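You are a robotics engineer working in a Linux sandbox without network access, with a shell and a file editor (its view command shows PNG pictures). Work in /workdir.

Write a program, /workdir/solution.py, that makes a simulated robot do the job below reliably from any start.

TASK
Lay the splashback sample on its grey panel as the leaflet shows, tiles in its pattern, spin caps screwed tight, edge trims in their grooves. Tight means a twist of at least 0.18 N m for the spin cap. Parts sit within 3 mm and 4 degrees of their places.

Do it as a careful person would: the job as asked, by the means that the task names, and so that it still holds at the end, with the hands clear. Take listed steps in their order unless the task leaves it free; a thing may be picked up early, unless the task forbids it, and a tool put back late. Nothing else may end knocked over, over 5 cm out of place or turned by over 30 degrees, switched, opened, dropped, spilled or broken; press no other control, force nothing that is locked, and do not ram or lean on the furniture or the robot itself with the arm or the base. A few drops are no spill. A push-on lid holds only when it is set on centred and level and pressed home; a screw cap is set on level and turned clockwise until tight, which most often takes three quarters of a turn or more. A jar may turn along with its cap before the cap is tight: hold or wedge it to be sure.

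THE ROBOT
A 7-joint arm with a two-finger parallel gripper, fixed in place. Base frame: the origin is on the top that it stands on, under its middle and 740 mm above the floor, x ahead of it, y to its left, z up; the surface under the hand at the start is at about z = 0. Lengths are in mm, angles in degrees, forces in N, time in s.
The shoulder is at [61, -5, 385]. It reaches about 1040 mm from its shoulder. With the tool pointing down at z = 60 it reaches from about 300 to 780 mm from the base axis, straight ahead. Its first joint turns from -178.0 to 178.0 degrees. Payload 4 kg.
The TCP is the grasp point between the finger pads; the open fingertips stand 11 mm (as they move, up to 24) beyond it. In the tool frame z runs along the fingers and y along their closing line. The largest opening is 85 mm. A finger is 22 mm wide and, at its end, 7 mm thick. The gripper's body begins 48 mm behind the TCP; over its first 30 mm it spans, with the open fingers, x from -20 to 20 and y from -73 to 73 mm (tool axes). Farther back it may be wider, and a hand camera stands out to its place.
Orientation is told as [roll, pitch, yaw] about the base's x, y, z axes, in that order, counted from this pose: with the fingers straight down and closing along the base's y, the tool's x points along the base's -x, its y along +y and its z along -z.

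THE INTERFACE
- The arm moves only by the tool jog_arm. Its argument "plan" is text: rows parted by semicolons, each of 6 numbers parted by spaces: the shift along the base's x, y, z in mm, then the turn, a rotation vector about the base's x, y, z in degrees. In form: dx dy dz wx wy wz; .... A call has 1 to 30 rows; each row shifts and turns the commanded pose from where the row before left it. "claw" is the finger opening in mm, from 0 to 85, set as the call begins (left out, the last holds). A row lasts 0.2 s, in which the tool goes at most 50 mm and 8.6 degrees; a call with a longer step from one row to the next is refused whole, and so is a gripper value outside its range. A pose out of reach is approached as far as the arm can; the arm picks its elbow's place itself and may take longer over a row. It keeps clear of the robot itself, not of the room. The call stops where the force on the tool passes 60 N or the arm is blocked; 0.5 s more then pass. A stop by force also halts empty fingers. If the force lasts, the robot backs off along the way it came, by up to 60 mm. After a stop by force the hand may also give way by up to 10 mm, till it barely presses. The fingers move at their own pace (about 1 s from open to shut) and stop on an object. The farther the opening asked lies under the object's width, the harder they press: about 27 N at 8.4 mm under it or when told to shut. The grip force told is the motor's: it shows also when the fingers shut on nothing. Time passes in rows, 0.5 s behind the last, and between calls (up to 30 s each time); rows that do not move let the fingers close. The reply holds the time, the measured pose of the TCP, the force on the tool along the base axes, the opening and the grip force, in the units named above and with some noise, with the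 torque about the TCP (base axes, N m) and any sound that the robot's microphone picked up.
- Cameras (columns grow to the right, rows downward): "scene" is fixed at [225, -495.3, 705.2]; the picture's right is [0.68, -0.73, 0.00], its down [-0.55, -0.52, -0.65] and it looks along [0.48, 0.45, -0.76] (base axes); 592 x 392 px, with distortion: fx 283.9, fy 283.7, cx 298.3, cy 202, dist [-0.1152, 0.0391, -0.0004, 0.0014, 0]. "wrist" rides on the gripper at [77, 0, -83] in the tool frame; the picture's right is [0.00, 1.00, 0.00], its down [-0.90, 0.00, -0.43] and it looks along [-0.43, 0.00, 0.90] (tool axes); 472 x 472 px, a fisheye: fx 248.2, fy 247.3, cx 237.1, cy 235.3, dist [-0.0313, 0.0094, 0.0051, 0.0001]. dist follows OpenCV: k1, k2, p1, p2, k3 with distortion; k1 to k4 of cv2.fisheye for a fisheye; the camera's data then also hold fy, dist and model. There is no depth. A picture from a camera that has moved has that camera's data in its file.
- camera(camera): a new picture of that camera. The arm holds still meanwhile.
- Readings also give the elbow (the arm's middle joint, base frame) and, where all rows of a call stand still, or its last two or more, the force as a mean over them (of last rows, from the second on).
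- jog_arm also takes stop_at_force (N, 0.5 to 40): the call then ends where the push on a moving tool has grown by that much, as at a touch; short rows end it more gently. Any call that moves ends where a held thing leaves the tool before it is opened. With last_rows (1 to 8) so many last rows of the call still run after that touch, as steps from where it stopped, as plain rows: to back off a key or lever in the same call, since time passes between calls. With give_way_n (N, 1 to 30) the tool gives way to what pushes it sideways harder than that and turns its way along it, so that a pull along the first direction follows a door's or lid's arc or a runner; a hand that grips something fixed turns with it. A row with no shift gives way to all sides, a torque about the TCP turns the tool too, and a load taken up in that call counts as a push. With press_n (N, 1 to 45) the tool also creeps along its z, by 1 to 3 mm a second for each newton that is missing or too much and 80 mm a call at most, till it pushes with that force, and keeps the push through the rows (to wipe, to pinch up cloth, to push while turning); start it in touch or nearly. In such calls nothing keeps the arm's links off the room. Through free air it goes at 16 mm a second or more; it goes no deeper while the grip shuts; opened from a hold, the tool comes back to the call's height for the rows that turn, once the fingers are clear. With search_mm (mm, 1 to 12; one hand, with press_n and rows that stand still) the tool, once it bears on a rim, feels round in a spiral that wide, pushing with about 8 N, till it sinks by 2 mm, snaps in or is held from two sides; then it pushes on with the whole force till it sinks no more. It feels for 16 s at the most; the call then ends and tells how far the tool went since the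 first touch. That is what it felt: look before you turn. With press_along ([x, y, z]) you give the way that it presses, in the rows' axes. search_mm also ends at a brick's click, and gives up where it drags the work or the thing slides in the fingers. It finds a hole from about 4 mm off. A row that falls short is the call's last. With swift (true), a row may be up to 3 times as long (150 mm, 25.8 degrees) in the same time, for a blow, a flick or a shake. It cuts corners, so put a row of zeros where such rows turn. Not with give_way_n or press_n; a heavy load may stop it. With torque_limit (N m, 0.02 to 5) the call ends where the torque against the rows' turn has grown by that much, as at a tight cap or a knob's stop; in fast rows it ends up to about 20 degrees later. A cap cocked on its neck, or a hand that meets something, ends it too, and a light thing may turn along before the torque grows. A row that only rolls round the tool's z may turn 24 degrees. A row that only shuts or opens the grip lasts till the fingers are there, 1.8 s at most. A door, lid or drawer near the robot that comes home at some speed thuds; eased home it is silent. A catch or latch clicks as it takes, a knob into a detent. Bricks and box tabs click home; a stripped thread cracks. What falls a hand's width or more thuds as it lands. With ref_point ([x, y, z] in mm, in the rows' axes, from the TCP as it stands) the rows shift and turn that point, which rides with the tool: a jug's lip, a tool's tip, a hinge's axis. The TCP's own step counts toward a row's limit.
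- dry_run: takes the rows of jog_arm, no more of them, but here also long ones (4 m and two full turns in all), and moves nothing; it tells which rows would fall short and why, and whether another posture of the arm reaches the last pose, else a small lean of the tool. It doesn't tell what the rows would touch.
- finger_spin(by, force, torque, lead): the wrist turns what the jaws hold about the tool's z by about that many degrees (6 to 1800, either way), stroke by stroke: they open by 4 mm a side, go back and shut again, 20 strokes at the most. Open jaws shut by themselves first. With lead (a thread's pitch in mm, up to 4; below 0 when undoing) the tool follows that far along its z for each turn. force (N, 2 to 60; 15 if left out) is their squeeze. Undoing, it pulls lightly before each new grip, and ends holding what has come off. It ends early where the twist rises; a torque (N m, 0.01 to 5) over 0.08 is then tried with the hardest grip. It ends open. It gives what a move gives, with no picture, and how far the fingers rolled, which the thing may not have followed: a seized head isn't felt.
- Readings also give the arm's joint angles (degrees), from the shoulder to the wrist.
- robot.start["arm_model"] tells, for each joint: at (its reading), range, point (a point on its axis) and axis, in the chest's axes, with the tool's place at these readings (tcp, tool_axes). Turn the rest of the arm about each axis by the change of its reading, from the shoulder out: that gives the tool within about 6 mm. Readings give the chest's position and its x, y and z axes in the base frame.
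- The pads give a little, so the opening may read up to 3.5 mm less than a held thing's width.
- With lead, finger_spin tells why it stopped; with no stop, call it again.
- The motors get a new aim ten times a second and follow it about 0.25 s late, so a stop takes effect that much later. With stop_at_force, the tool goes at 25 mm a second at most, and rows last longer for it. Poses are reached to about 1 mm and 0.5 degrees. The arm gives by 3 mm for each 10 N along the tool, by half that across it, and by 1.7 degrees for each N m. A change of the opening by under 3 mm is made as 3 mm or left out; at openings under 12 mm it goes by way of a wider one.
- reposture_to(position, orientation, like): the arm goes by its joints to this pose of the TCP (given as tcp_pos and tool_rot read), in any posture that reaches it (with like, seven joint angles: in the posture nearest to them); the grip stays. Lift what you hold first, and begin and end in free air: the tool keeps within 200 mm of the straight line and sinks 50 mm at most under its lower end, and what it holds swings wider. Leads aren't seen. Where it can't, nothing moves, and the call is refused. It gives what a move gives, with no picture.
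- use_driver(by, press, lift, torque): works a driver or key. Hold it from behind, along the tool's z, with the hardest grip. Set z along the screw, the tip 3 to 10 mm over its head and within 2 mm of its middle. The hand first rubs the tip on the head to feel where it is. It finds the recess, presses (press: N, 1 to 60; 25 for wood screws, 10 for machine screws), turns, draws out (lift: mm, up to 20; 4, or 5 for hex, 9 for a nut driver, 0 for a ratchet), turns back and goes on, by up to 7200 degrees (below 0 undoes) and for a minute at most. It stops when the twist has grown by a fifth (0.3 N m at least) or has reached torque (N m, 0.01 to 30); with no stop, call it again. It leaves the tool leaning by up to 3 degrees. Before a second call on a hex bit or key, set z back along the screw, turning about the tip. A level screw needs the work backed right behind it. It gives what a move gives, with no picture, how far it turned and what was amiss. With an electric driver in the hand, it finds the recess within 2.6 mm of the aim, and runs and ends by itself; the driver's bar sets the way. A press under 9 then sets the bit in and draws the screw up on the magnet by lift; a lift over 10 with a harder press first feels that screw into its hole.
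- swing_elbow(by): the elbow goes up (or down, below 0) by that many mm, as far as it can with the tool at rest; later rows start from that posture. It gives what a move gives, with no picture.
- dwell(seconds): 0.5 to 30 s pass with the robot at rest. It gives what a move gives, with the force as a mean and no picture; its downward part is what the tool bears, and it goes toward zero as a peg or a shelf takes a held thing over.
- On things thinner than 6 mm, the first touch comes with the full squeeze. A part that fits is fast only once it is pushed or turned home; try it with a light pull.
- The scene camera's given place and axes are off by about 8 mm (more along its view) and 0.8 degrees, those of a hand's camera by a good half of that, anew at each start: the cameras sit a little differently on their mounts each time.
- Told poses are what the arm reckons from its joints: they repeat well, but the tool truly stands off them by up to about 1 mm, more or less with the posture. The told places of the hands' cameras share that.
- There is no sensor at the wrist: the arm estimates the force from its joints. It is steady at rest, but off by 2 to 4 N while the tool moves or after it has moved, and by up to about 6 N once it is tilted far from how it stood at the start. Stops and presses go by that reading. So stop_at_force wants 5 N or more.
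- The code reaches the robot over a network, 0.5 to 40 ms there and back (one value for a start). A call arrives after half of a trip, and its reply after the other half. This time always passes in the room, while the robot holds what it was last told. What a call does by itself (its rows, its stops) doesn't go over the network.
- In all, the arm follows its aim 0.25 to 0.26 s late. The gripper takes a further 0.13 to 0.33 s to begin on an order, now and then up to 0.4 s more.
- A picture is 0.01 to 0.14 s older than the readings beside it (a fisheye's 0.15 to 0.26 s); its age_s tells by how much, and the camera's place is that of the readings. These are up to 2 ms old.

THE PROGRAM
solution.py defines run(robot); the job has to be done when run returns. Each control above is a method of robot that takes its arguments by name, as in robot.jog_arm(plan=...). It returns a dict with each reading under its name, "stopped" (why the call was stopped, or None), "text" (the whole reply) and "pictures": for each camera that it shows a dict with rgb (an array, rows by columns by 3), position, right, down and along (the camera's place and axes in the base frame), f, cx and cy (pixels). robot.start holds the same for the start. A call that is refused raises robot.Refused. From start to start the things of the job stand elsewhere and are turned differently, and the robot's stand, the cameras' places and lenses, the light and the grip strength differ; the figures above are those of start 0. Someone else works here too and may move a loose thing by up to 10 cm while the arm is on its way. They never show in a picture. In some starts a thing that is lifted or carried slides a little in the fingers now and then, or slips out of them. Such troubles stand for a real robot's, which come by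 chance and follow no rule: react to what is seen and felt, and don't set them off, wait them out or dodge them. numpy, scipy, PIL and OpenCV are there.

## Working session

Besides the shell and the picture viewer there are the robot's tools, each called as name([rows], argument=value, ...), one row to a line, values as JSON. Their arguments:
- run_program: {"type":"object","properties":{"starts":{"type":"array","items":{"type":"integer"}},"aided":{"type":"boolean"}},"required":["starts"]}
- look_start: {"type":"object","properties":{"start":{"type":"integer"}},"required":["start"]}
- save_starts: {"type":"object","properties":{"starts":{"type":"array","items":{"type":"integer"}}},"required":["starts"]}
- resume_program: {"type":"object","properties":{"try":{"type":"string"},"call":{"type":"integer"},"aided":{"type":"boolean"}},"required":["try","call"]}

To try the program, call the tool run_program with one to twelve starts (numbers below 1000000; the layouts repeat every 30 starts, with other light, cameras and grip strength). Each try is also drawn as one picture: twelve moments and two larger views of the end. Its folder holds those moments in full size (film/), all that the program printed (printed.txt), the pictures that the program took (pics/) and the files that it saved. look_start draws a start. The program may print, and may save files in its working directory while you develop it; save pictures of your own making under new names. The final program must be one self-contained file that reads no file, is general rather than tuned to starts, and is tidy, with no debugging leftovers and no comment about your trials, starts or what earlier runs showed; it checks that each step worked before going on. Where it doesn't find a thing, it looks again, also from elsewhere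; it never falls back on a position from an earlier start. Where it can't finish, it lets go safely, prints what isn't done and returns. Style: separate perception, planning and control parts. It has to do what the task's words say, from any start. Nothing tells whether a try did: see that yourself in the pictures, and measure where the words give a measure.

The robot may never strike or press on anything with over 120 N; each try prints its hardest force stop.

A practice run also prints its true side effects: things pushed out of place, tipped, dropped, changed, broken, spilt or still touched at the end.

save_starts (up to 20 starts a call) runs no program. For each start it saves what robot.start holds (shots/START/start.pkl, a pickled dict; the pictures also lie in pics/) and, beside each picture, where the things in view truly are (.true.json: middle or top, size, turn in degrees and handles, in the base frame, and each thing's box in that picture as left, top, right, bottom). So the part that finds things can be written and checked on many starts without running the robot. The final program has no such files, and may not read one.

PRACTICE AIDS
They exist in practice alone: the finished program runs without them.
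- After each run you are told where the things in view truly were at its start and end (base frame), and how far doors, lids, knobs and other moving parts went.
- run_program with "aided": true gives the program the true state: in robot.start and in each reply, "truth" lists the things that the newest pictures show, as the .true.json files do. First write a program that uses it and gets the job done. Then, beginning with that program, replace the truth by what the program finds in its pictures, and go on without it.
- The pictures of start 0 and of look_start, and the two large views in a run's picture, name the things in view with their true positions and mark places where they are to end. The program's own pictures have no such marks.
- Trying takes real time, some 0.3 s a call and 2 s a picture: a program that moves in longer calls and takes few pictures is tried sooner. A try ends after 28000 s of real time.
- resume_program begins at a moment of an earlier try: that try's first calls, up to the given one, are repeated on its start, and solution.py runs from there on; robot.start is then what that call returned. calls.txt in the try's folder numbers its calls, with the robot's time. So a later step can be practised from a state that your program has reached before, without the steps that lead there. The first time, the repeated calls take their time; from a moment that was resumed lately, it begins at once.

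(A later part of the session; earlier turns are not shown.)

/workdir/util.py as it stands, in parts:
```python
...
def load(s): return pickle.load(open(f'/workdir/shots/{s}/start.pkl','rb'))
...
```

View /workdir/v/sc0.png

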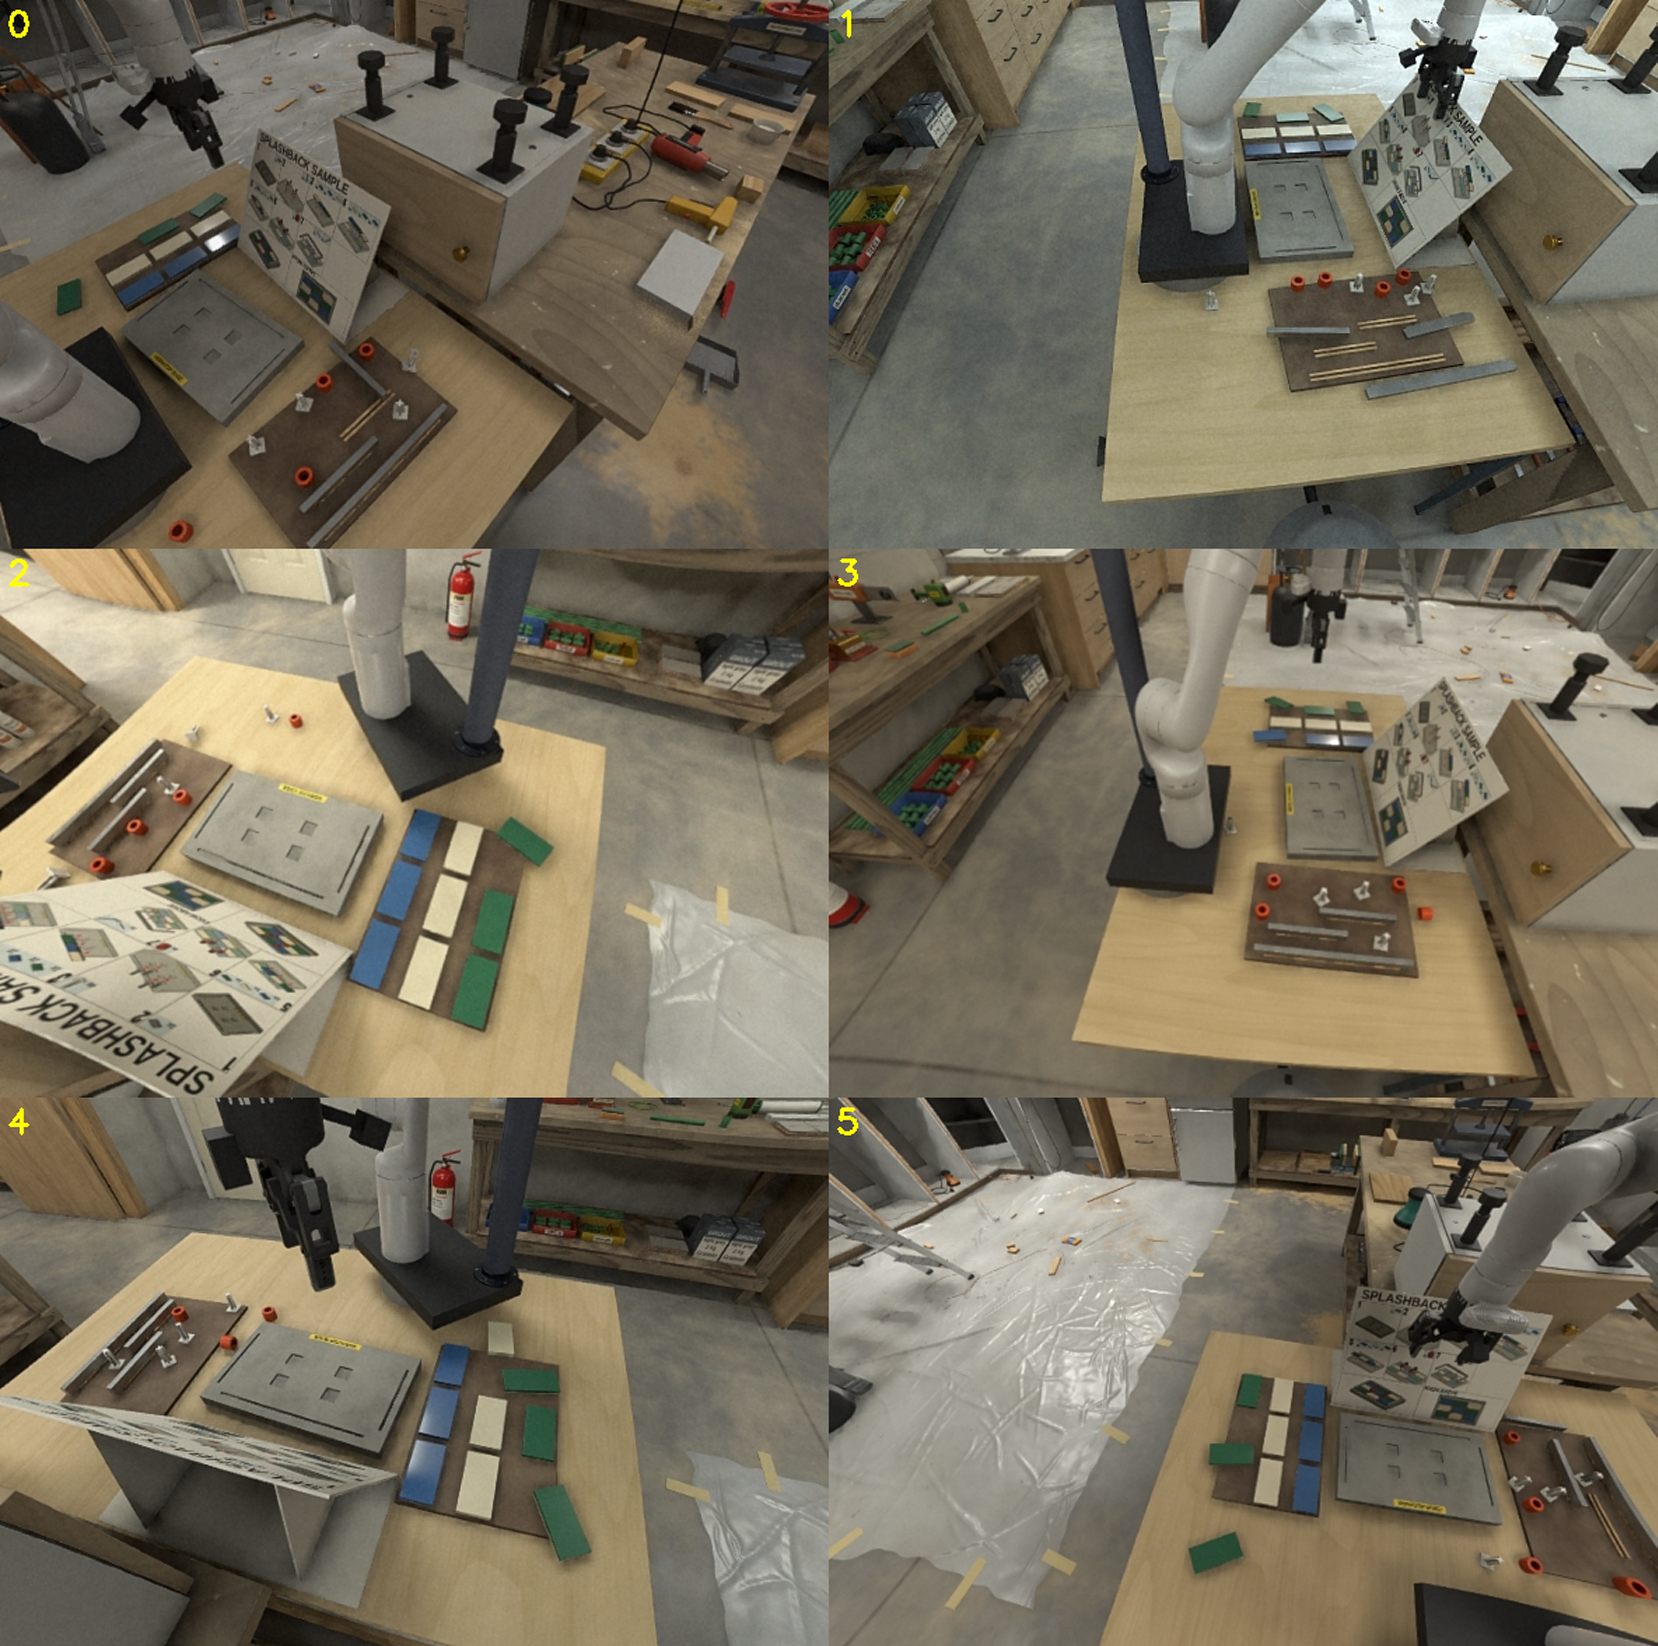

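View /workdir/v/sc1.png

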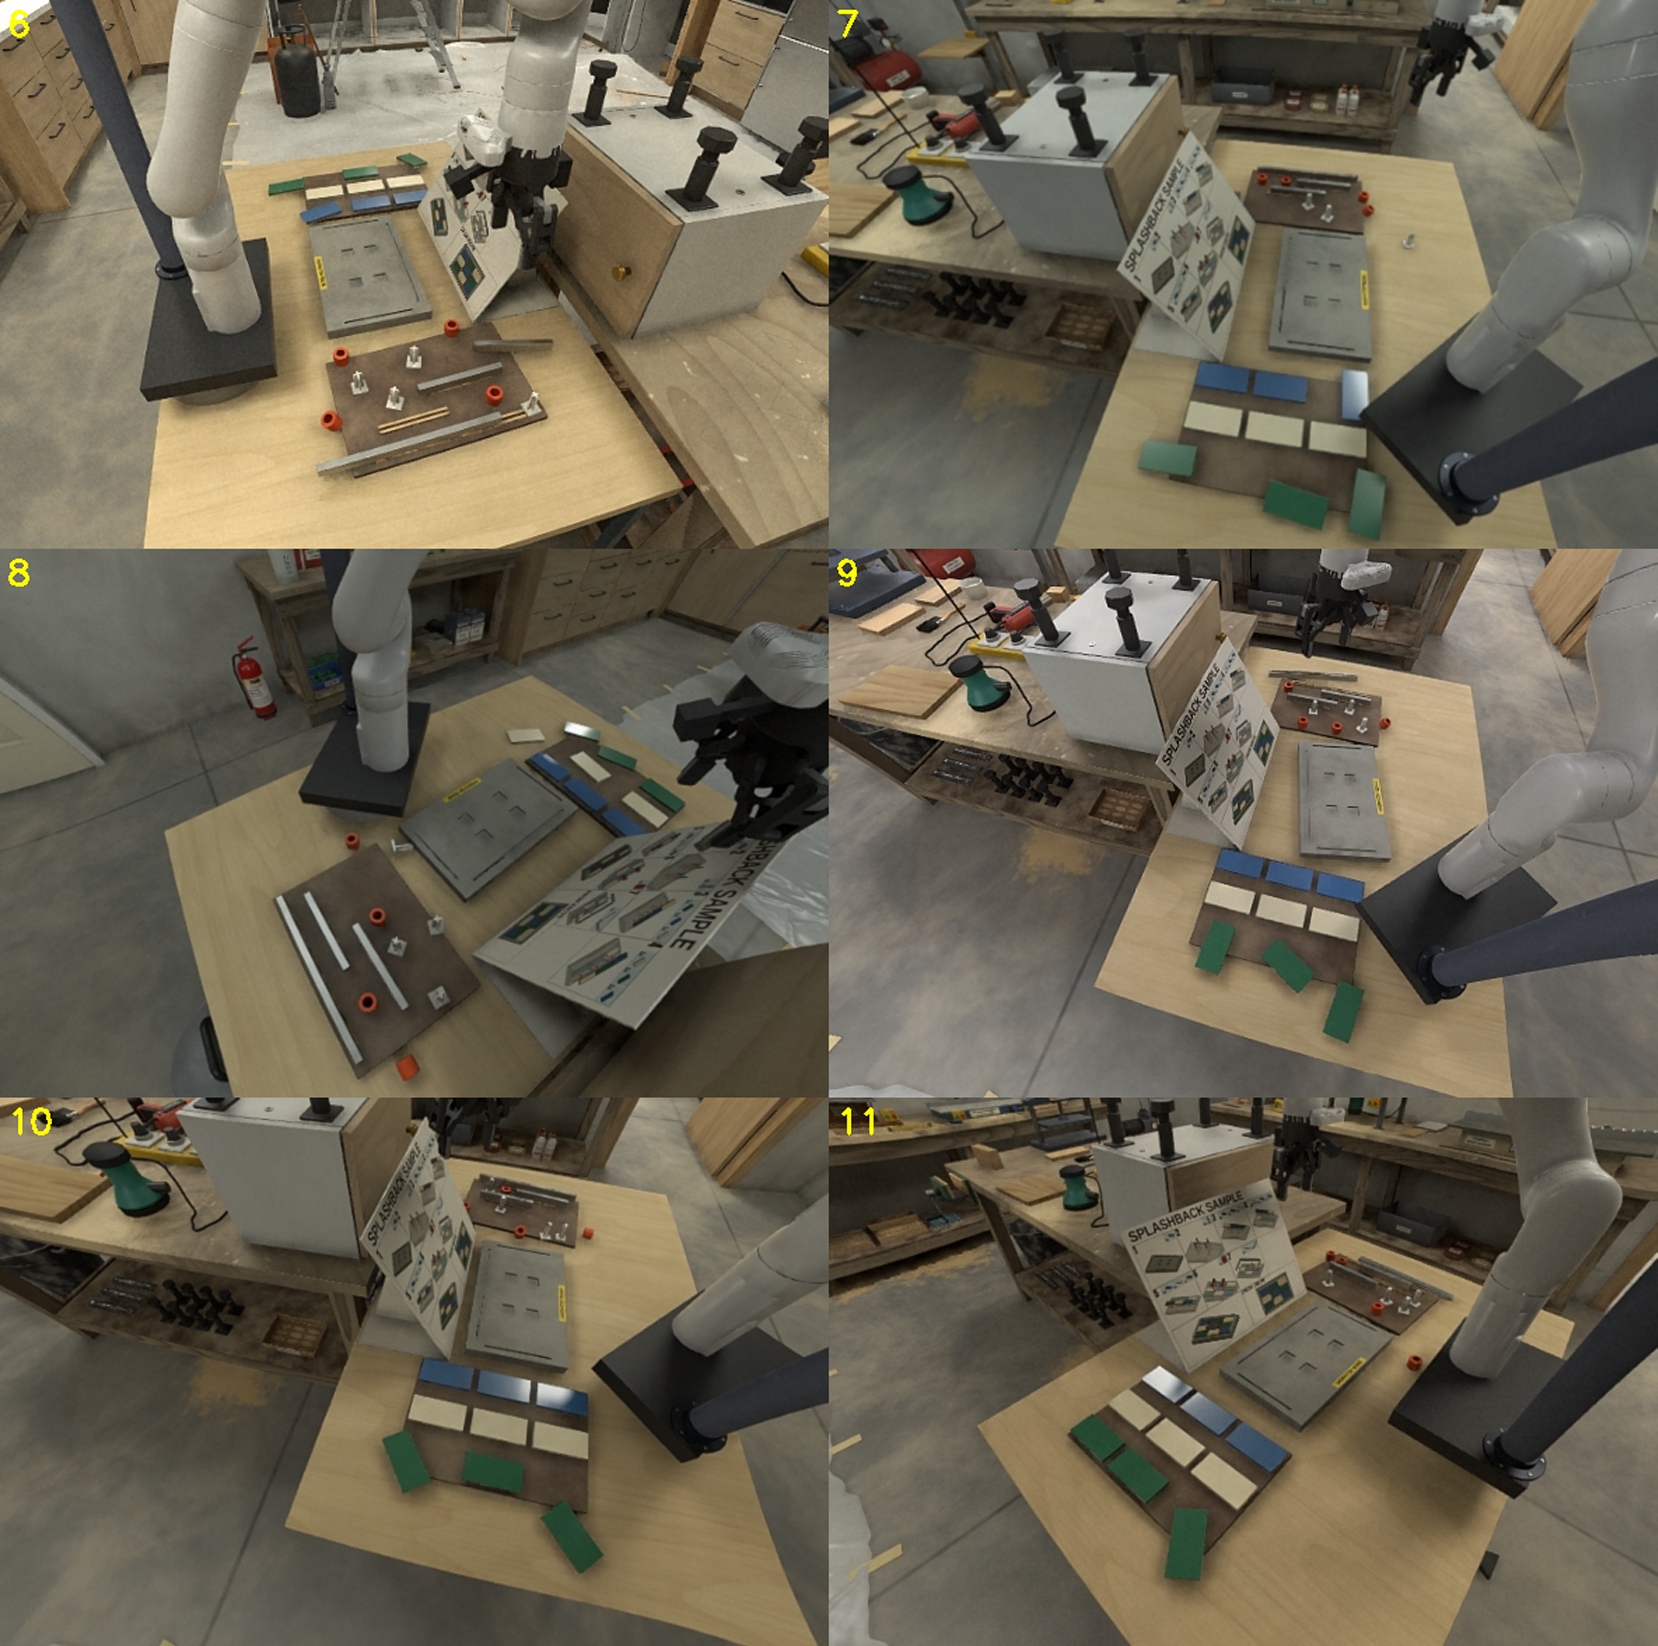

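```bash
cd /workdir; python3 -c "
import json
for s in list(range(30))+[30,31]:
    th={}
    for c in ['scene','wrist']:
        for t in json.load(open(f'shots/{s}/pics/000_{c}.true.json'))['things']:
            th[(t['name'],tuple(t['centre']))]=t
    out={}
    for (n,c),t in sorted(th.items()):
        if 'tile' in n and t['yaw']==0 and t['tilt']==0: continue
        out.setdefault(n.split()[-1] if 'trim' not in n else n,[]).append('%d,%d,%d/%d%s'%(*c,t['yaw'],'' if t['tilt']==0 else '/T%d'%t['tilt']))
    print(s,' | '.join(k+': '+' '.join(v) for k,v in out.items()))
"
```

```text
0 panel: 261,118,12/-80 | tile: 73,483,5/75 471,527,14/14 | short edge trim: 280,-287,23/0 423,-165,22/89/T1 | post: 209,-146,31/-27 313,-143,31/-145 423,-279,31/-51 509,-226,27/49/T29
1 panel: 259,126,12/-90 | tile: 208,592,11/76/T6 444,548,14/114 | short edge trim: 220,-246,21/-7 483,-251,15/-171/T90 | post: 43,-148,22/-1 345,-141,31/-98 451,-184,31/-87 496,-159,31/-98
2 tile: 106,264,14/45 186,344,14/45 266,424,14/45 47,323,14/45 127,403,14/45 207,483,14/45 -62,362,14/-68 69,462,14/45 149,542,14/45 | panel: 351,144,12/-45 | short edge trim: 614,-140,23/42 659,-39,23/42 | post: 297,-196,22/44 489,-244,10/-106/T99 555,-84,31/142 806,32,10/-63/T99
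3 tile: 213,471,14/-170 238,667,13/134/T9 502,666,13/-90/T10 | panel: 368,194,12/-88 | short edge trim: 309,-174,23/-3 411,-133,23/-3 | post: 129,94,22/28 343,-93,31/125 431,-71,31/25 457,-185,31/-12
4 tile: 106,264,14/45 186,344,14/45 266,424,14/45 -19,252,10/-128/T5 127,403,14/45 207,483,14/45 8,371,14/-33 69,462,14/45 141,590,13/71/T10 | panel: 346,165,12/-49 | short edge trim: 600,-159,23/47 635,-54,23/47 | post: 427,-133,31/-41 540,-88,31/-43 583,-35,31/-174 682,-88,31/-30
5 tile: 272,414,14/1 385,415,14/1 498,417,14/1 271,497,14/1 384,498,14/1 497,500,14/1 110,576,5/-59 316,591,14/-78 496,583,14/1 | panel: 368,175,12/-89 | short edge trim: 411,-175,23/1 539,-150,12/89 | post: 191,35,22/-104 353,-128,31/-145 364,-61,31/-140 404,-219,31/-149
6 tile: 250,409,14/17 383,416,14/-1 496,415,14/-1 270,500,14/-1 383,499,14/-1 496,498,14/-1 170,571,10/-4/T5 384,582,14/-1 547,618,13/-73/T9 | panel: 317,165,12/-89 | short edge trim: 423,-181,23/3 544,-135,21/173/T7 | post: 251,-145,31/-87 304,-191,31/63 358,-115,31/70 523,-262,31/-173
7 tile: 161,169,14/136 257,274,14/45 337,354,14/45 118,252,14/45 198,332,14/45 278,412,14/45 11,284,14/-52 80,380,13/37/T16 265,515,13/-134/T9 | panel: 393,44,12/-44 | short edge trim: 666,-206,23/45 683,-124,23/45 | post: 372,-242,22/63 564,-129,31/-70 631,-120,31/83 764,26,22/-122
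8 tile: 441,141,14/-45 521,62,14/-45 601,-18,14/-45 386,263,5/18 547,161,14/-51 660,40,14/-45 548,309,14/-13 629,215,14/156 718,99,14/-45 | panel: 301,-55,12/-132 | short edge trim: 33,-359,23/-45 137,-397,23/-45 | post: 125,-162,10/-67/T99 158,-360,31/-8 217,-312,31/113 239,-426,31/128
9 tile: 177,194,14/45 257,274,14/45 337,353,14/45 118,252,14/45 198,332,14/45 278,412,14/45 -26,334,10/-54/T5 99,380,14/-165 201,486,14/-49 | panel: 376,40,12/-34 | short edge trim: 666,-207,23/45 704,-103,23/45 | post: 540,-170,31/12 620,-188,31/35 671,-87,31/-127 735,60,25/-122/T24
10 tile: 110,272,14/44 191,351,14/44 272,430,14/44 52,332,14/44 133,411,14/44 213,490,14/44 -77,424,10/-1/T6 75,470,14/44 170,584,14/-9 | panel: 351,170,12/-44 | short edge trim: 615,-151,23/40 663,-52,23/40 | post: 464,-84,31/-139 489,-48,31/59 641,-15,31/119 733,-49,31/-65
11 tile: 272,369,14/3 385,374,14/3 498,380,14/3 268,452,14/3 381,457,14/3 494,463,14/3 236,558,14/-50 377,540,14/3 490,546,14/3 | panel: 342,109,12/-91 | short edge trim: 375,-294,21/-179 442,-232,23/-3 | post: 258,-242,31/171 265,-190,31/22 318,-197,31/159 476,-162,31/-121
12 tile: 259,316,14/2 372,320,14/2 485,323,14/2 257,399,14/2 370,403,14/2 483,406,14/2 250,560,10/125/T5 367,486,14/2 493,513,14/-158 | panel: 314,72,12/-92 | short edge trim: 333,-324,23/0 577,-278,6/-93/T90 | post: 263,-232,31/-90 394,-127,21/0/T63 476,-187,31/-63 487,-331,31/161
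13 panel: 354,164,12/-88 | tile: 185,479,11/-174/T7 253,652,10/-34/T6 368,609,14/62 508,619,12/-4/T15 | short edge trim: 342,-241,23/-5 445,-204,23/-5 | post: 263,-130,31/84 269,-171,31/-12 342,-142,31/76 400,-153,31/77
14 panel: 358,226,12/-85 | tile: 192,591,12/-4/T8 534,534,14/171 161,705,5/53 494,663,14/104/T9 | short edge trim: 343,-198,23/4 440,-146,23/4 | post: 236,-102,31/12 292,-151,31/134 392,-99,31/24 569,-43,26/-51/T22
15 panel: 368,166,12/-90 | tile: 226,616,13/64/T9 392,584,14/-37 531,591,14/68 | short edge trim: 341,-227,23/-5 445,-190,23/-5 | post: 183,64,22/147 321,-128,31/-103 333,-176,31/127 555,-184,31/-44
16 tile: 106,264,14/45 186,344,14/45 266,424,14/45 47,323,14/45 127,403,14/45 207,483,14/45 -82,229,5/46 34,457,14/-72 135,575,14/124/T10 | panel: 293,118,12/-50 | short edge trim: 627,-136,23/46 664,-33,23/46 | post: 483,-127,31/12 546,-77,31/-30 592,50,31/71 599,-27,31/75
17 tile: 202,398,13/180/T9 342,384,14/179 203,511,13/166/T9 508,482,14/178 137,644,5/72 363,618,13/-104/T9 535,579,14/91 | panel: 365,152,12/-90 | short edge trim: 288,-210,21/-179 431,-185,23/-1 | post: 270,-67,31/8 327,-75,31/-149 456,-223,31/-88 526,-130,31/-13
18 tile: 106,264,14/45 186,344,14/45 266,424,14/45 47,323,14/45 127,403,14/45 213,498,14/33 -70,352,13/-176/T9 69,462,14/45 149,542,14/45 | panel: 323,155,12/-43 | short edge trim: 613,-126,23/44 653,-23,23/44 | post: 407,-73,22/129 576,-109,31/-121 702,-51,31/-34 756,8,31/140
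19 tile: 208,407,14/-8/T10 377,418,14/1 490,420,14/1 263,498,14/1 376,501,14/1 489,503,14/1 224,589,14/146 343,621,13/-98/T9 500,621,14/-113/T9 | panel: 338,173,12/-94 | short edge trim: 304,-126,21/90 480,-245,21/-8 | post: 228,-150,31/-112 238,-195,31/-83 392,-90,31/-103 549,-173,31/174
20 tile: 227,420,14/5 391,435,14/5 503,445,14/5 271,509,14/5 384,518,14/5 496,527,14/5 213,577,14/10 377,601,14/5 490,610,14/5 | panel: 335,165,12/-90 | short edge trim: 252,-187,15/-7/T90 425,-171,23/0 | post: 165,-74,10/105/T99 305,-132,31/-171 384,-129,31/-72 402,-65,31/117
21 panel: 308,176,12/-85 | tile: 390,617,13/141/T9 554,595,11/-83/T16 | short edge trim: 425,-171,23/0 443,-236,15/4/T90 | post: 250,-76,31/46 376,-17,10/-53/T99 384,-98,31/10 586,-104,10/34/T99
22 tile: 514,327,14/5 213,557,5/-173 209,429,14/24 380,505,14/-171 504,492,14/-14 | panel: 349,63,12/-89 | short edge trim: 432,-301,23/-3 540,-352,21/-172 | post: 234,-223,31/132 341,-204,31/137 391,-248,31/45 542,-285,31/-61
23 tile: 499,183,14/-43 582,107,14/-43 665,31,14/-43 536,271,14/-35 638,168,14/-43 751,47,14/-34 588,359,14/151 694,229,14/-43 785,165,14/81 | panel: 360,-41,12/-138 | short edge trim: 60,-319,23/-48 162,-362,23/-48 | post: 50,-171,31/-11 100,-228,31/-116 135,-265,31/-138 286,-400,31/39
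24 tile: 177,194,14/45 257,274,14/45 337,353,14/45 -8,361,5/-141 183,333,14/-129 278,412,14/45 17,255,12/-140/T8 139,391,14/45 245,516,14/47 | panel: 383,64,12/-49 | short edge trim: 733,-120,23/39 741,-140,15/39/T90 | post: 572,-193,31/-51 634,-142,31/-51 635,-207,31/80 724,-36,31/173
25 panel: 295,175,12/-93 | tile: 72,490,5/-95 448,623,12/64/T8 | short edge trim: 211,-178,15/-16/T90 375,-171,23/0 | post: 205,-125,31/-90 416,-52,31/-169 433,-114,31/174 537,-198,10/-156/T99
26 tile: 177,194,14/45 262,291,14/-119 373,398,14/52/T10 118,252,14/45 198,332,14/45 278,412,14/45 28,298,14/120 93,392,14/-96/T10 173,474,14/-32/T9 | panel: 360,43,12/-43 | short edge trim: 677,-223,23/41 723,-123,23/41 | post: 564,-198,31/-49 600,-5,10/51/T99 762,8,31/58 823,-98,31/-18
27 tile: 106,264,14/45 186,344,14/45 266,424,14/45 47,323,14/45 127,403,14/45 207,483,14/45 -98,405,10/-9/T5 32,442,14/102 114,570,12/149/T8 | panel: 332,169,12/-45 | short edge trim: 611,-128,23/44 650,-25,23/44 | post: 463,-126,31/-126 595,-15,31/7 621,80,31/-86 733,-19,31/-48
28 tile: 249,339,14/10 225,431,14/178 185,534,11/-1/T7 328,571,13/105/T8 490,564,13/134/T9 | panel: 335,115,12/-90 | short edge trim: 290,-292,23/-13 397,-269,23/-13 | post: 174,-36,22/-12 235,-225,31/-180 324,-89,10/153/T99 443,-116,10/-24/T99
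29 tile: 177,194,14/45 257,274,14/45 337,353,14/45 118,252,14/45 198,332,14/45 278,412,14/45 -1,293,14/157/T12 139,391,14/45 242,534,13/-151/T9 | panel: 425,90,12/-45 | short edge trim: 669,-244,23/44 708,-141,23/44 | post: 524,-205,31/24 543,-134,31/6 591,-205,31/36 776,-151,31/4
30 panel: 261,118,12/-80 | tile: 73,483,5/75 471,527,14/14 | short edge trim: 280,-287,23/0 423,-165,22/89/T1 | post: 209,-146,31/-27 313,-143,31/-145 423,-279,31/-51 509,-226,27/49/T29
31 panel: 259,126,12/-90 | tile: 208,592,11/76/T6 444,548,14/114 | short edge trim: 220,-246,21/-7 483,-251,15/-171/T90 | post: 43,-148,22/-1 345,-141,31/-98 451,-184,31/-87 496,-159,31/-98
```

View /workdir/v/sc2.png

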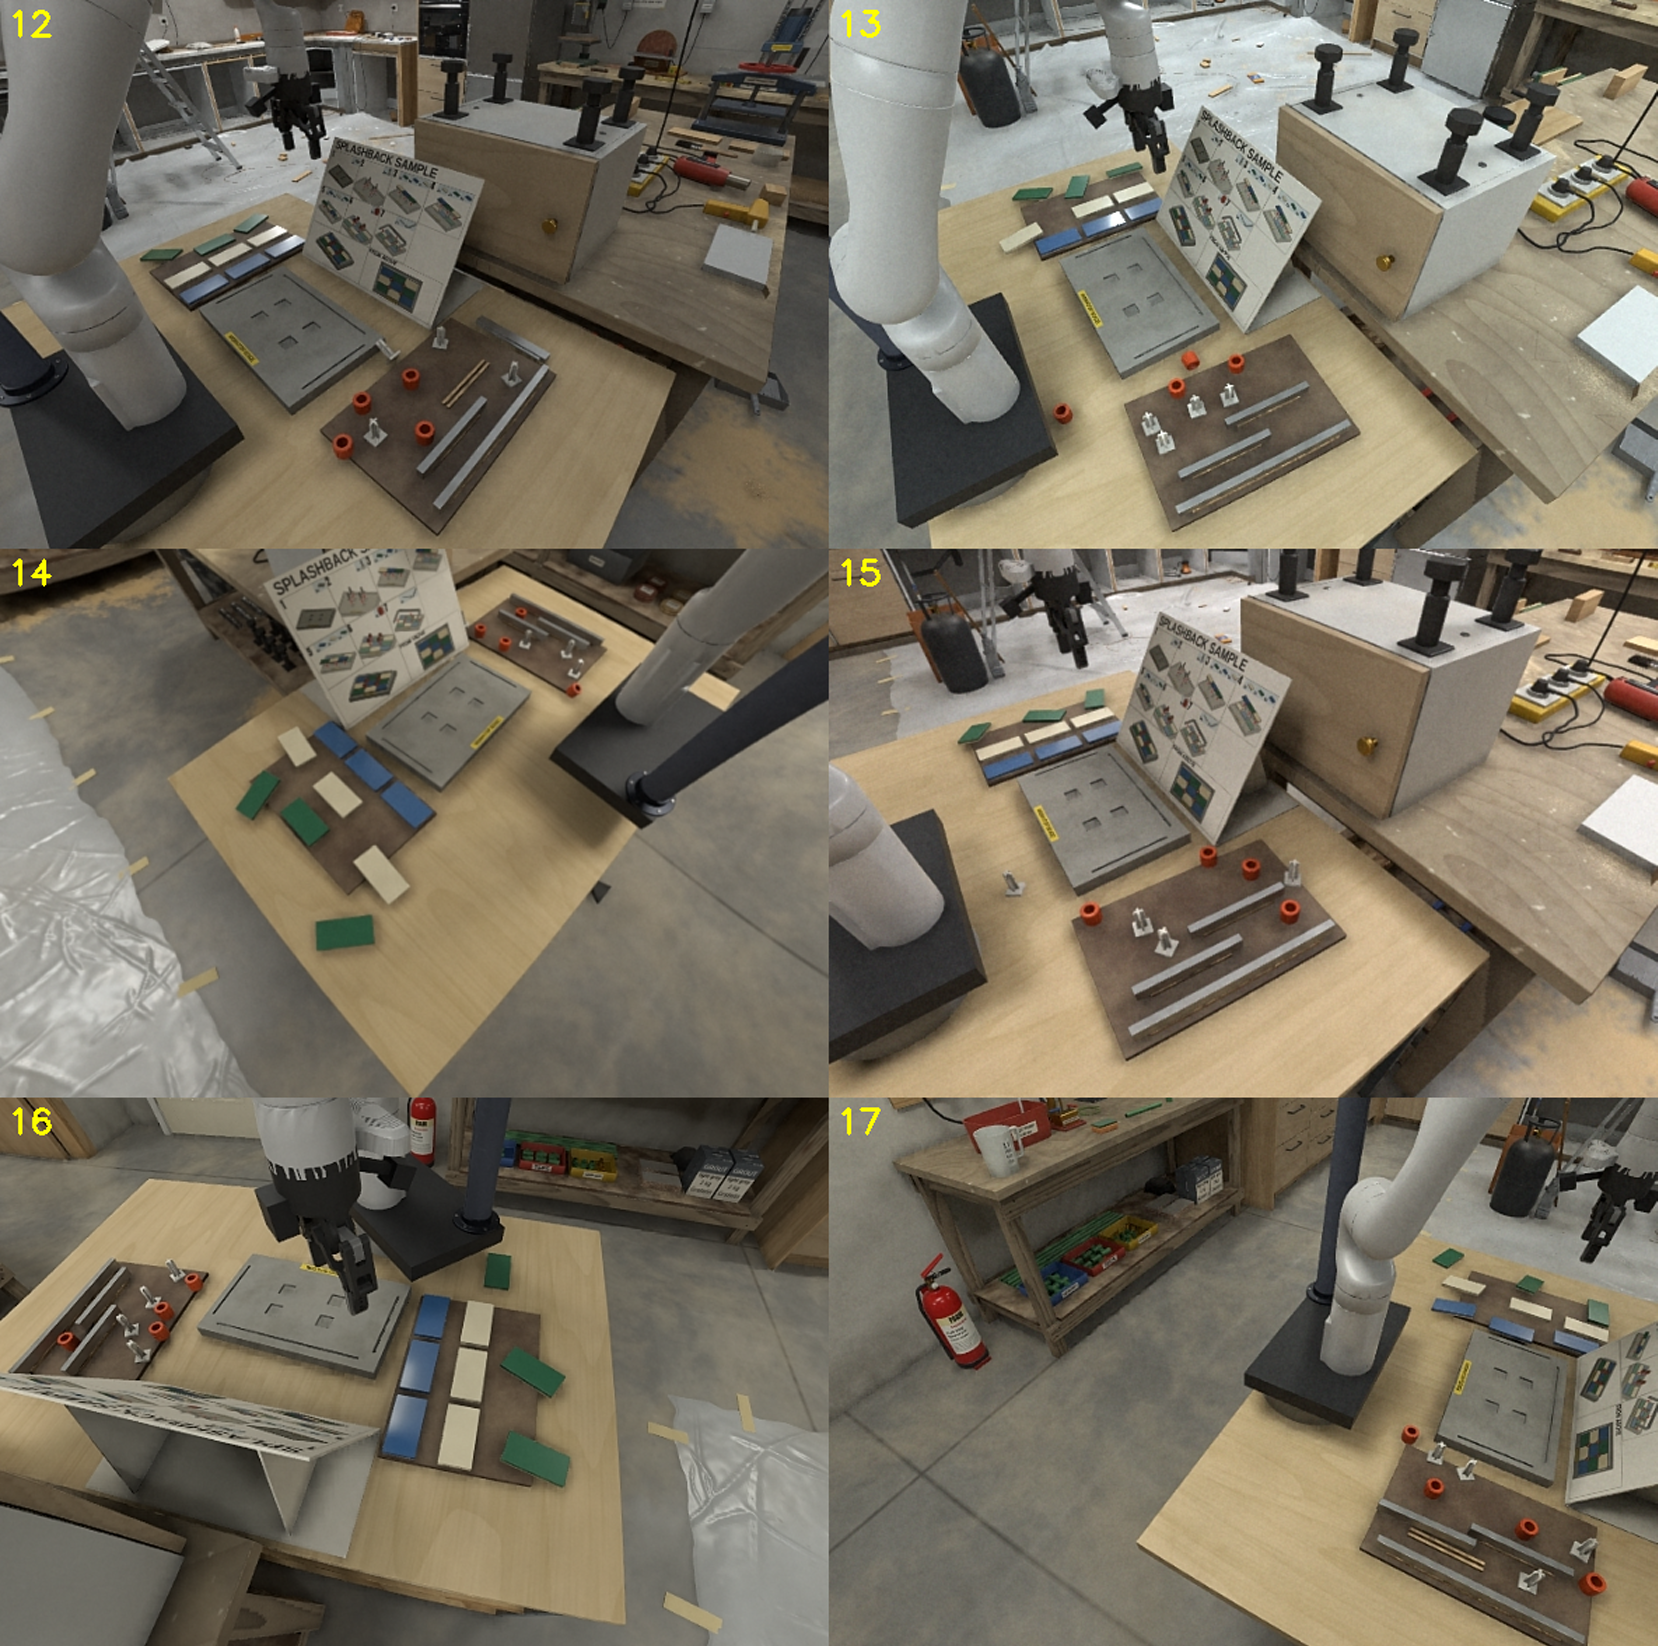

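View /workdir/v/sc3.png

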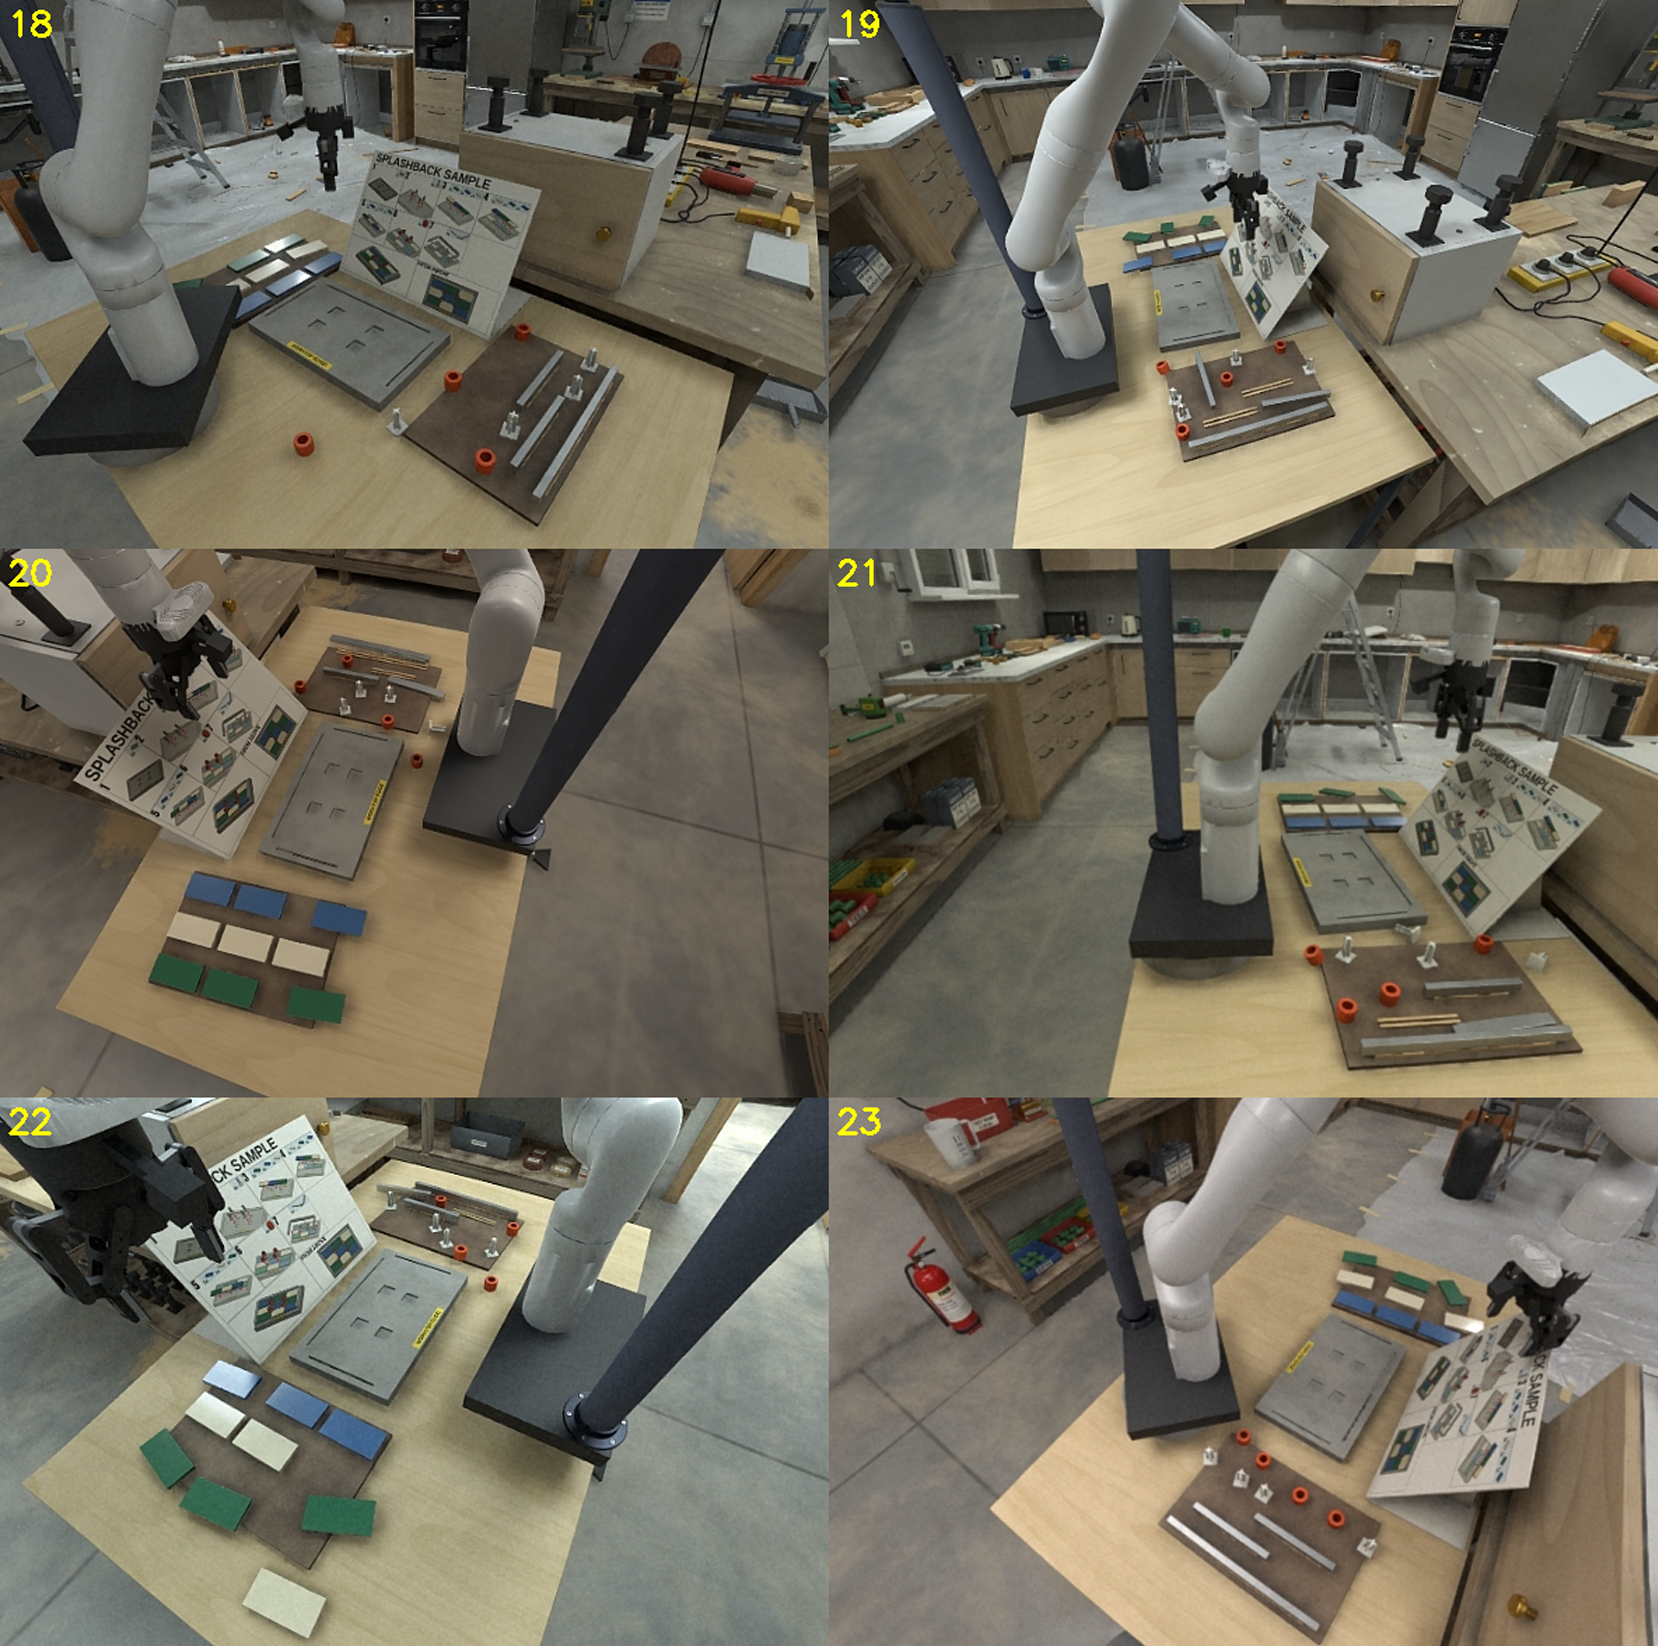

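View /workdir/v/sc4.png

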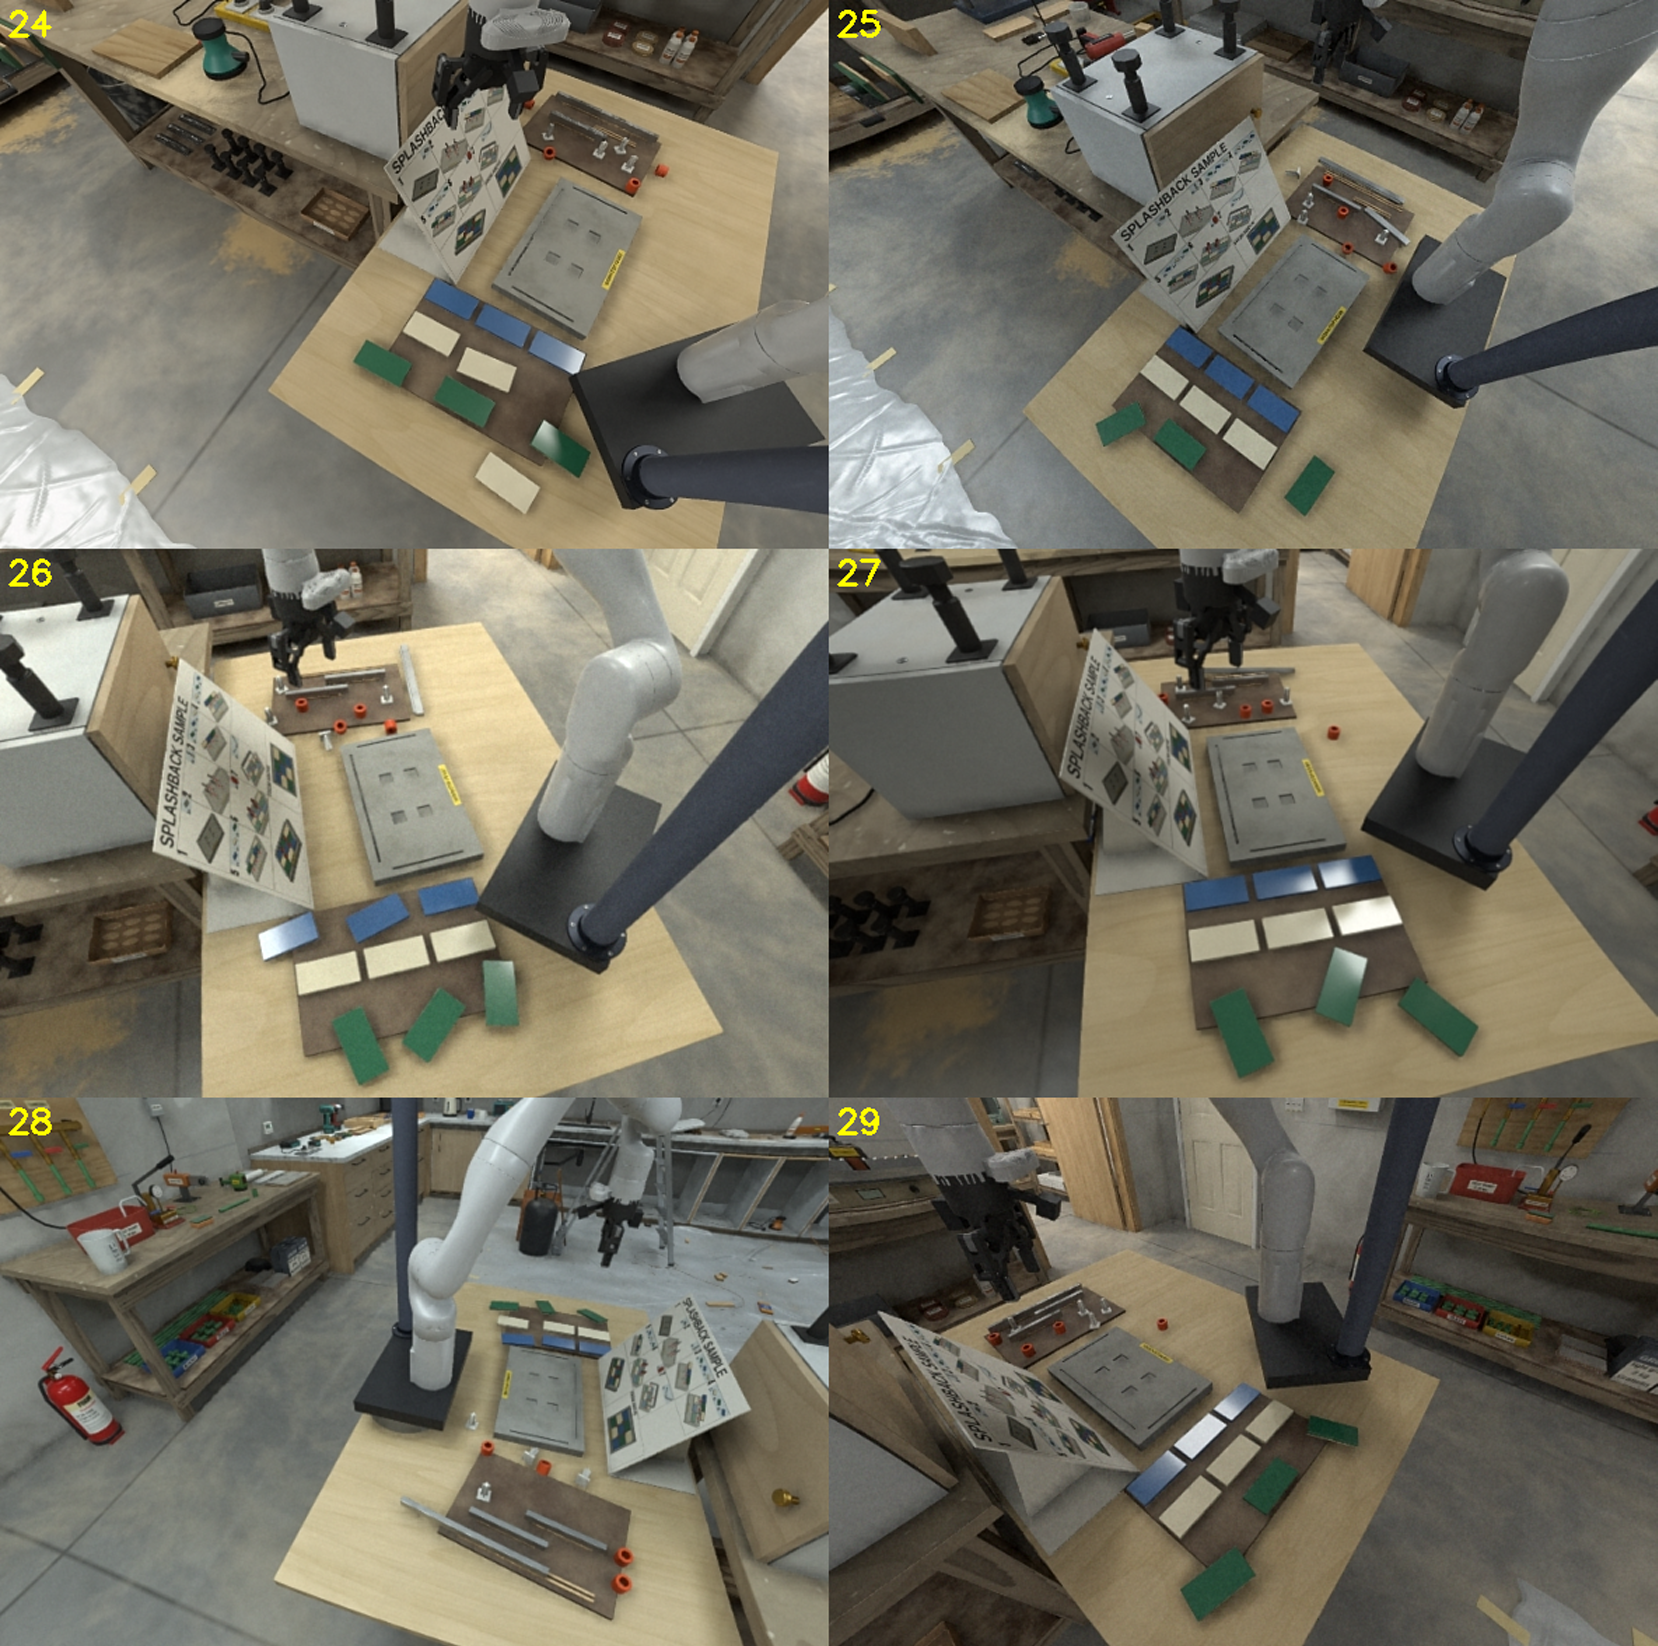

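```bash
cd /workdir; cat > explib.py <<'E'
import numpy as np, pickle, time, cv2
from scipy.spatial.transform import Rotation as Rot
R0=np.diag([-1.,1,-1])
def rpy2R(rpy): return Rot.from_euler('xyz',rpy,degrees=True).as_matrix()@R0
class A:
    def __init__(s,robot):
        s.r=robot; s.last=robot.start; s.n=0; s.log=[]
    @property
    def p(s): return np.array(s.last['tcp_pos'],float)
    @property
    def R(s): return rpy2R(s.last['tool_rot'])
    def call(s,name,**k):
        t=time.time()
        o=getattr(s.r,name)(**k)
        if 'tcp_pos' in o: s.last=o
        return o
    def rows(s,p,R,step=40,ang=8):
        d=np.array(p,float)-s.p; w=Rot.from_matrix(R@s.R.T).as_rotvec(degrees=True)
        n=int(max(1,np.ceil(np.linalg.norm(d)/step),np.ceil(np.linalg.norm(w)/ang)))
        return [np.r_[d,w]/n]*n
    def move(s,p,rpy=None,R=None,step=40,**k):
        if R is None: R=rpy2R(rpy) if rpy is not None else s.R
        rows=s.rows(p,R,step)
        for i in range(0,len(rows),30):
            o=s.call('jog_arm',plan=';'.join(' '.join('%.3f'%v for v in r) for r in rows[i:i+30]),**k)
        s.show(o); return o
    def show(s,o): print(o.get('t'),o.get('tcp_pos'),o.get('tool_rot'),'F',o.get('force'),'gap',o.get('finger_gap'),o.get('grip_force'),'q',o.get('joint angles'),o['stopped'],list(o.get('pictures',{})))
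    def pic(s,cam='wrist'):
        o=s.call('camera',camera=cam)
        s.log.append({k:v for k,v in o.items()}); pickle.dump(s.log,open('log.pkl','wb')); return o
E
cat explib.py > solution.py; cat >> solution.py <<'E'
def run(robot):
    a=A(robot)
    print(robot.start.keys()); print(dir(robot))
    o=a.move([400,150,330],[0,0,0]); print(o['text']); print(o.keys())
    o=a.pic(); print(o['text']); print(o.keys())
    a.move([350,130,220],[0,0,0]); a.pic()
    a.move([400,180,200],[0,-25,0]); a.pic()
    a.move([410,60,190],[0,-25,0]); a.pic()
    a.move([410,60,110],[0,-25,0]); a.pic()
    a.move([400,180,110],[0,-25,0]); a.pic()
    a.move([330,130,150],[0,25,0]); a.pic()
    a.move([300,120,70],[0,0,0]); a.pic();a.pic('scene')
    a.move([300,120,200],[0,0,0]);
    a.move([350,-180,200],[0,0,0]); a.pic()
    a.move([330,-143,80],[0,0,0]); a.pic()
    a.move([330,-143,80],[0,-25,0]); a.pic()
    a.move([423,-165,90],[0,0,0]); a.pic()
    a.move([423,-165,90],[0,0,-90]); a.pic();a.pic('scene')
    o=a.move([330,-300,90],[0,0,0]); a.pic();o=a.pic('scene')
    for t in o['truth']: print(t)
E
```

```text
(no output)
```

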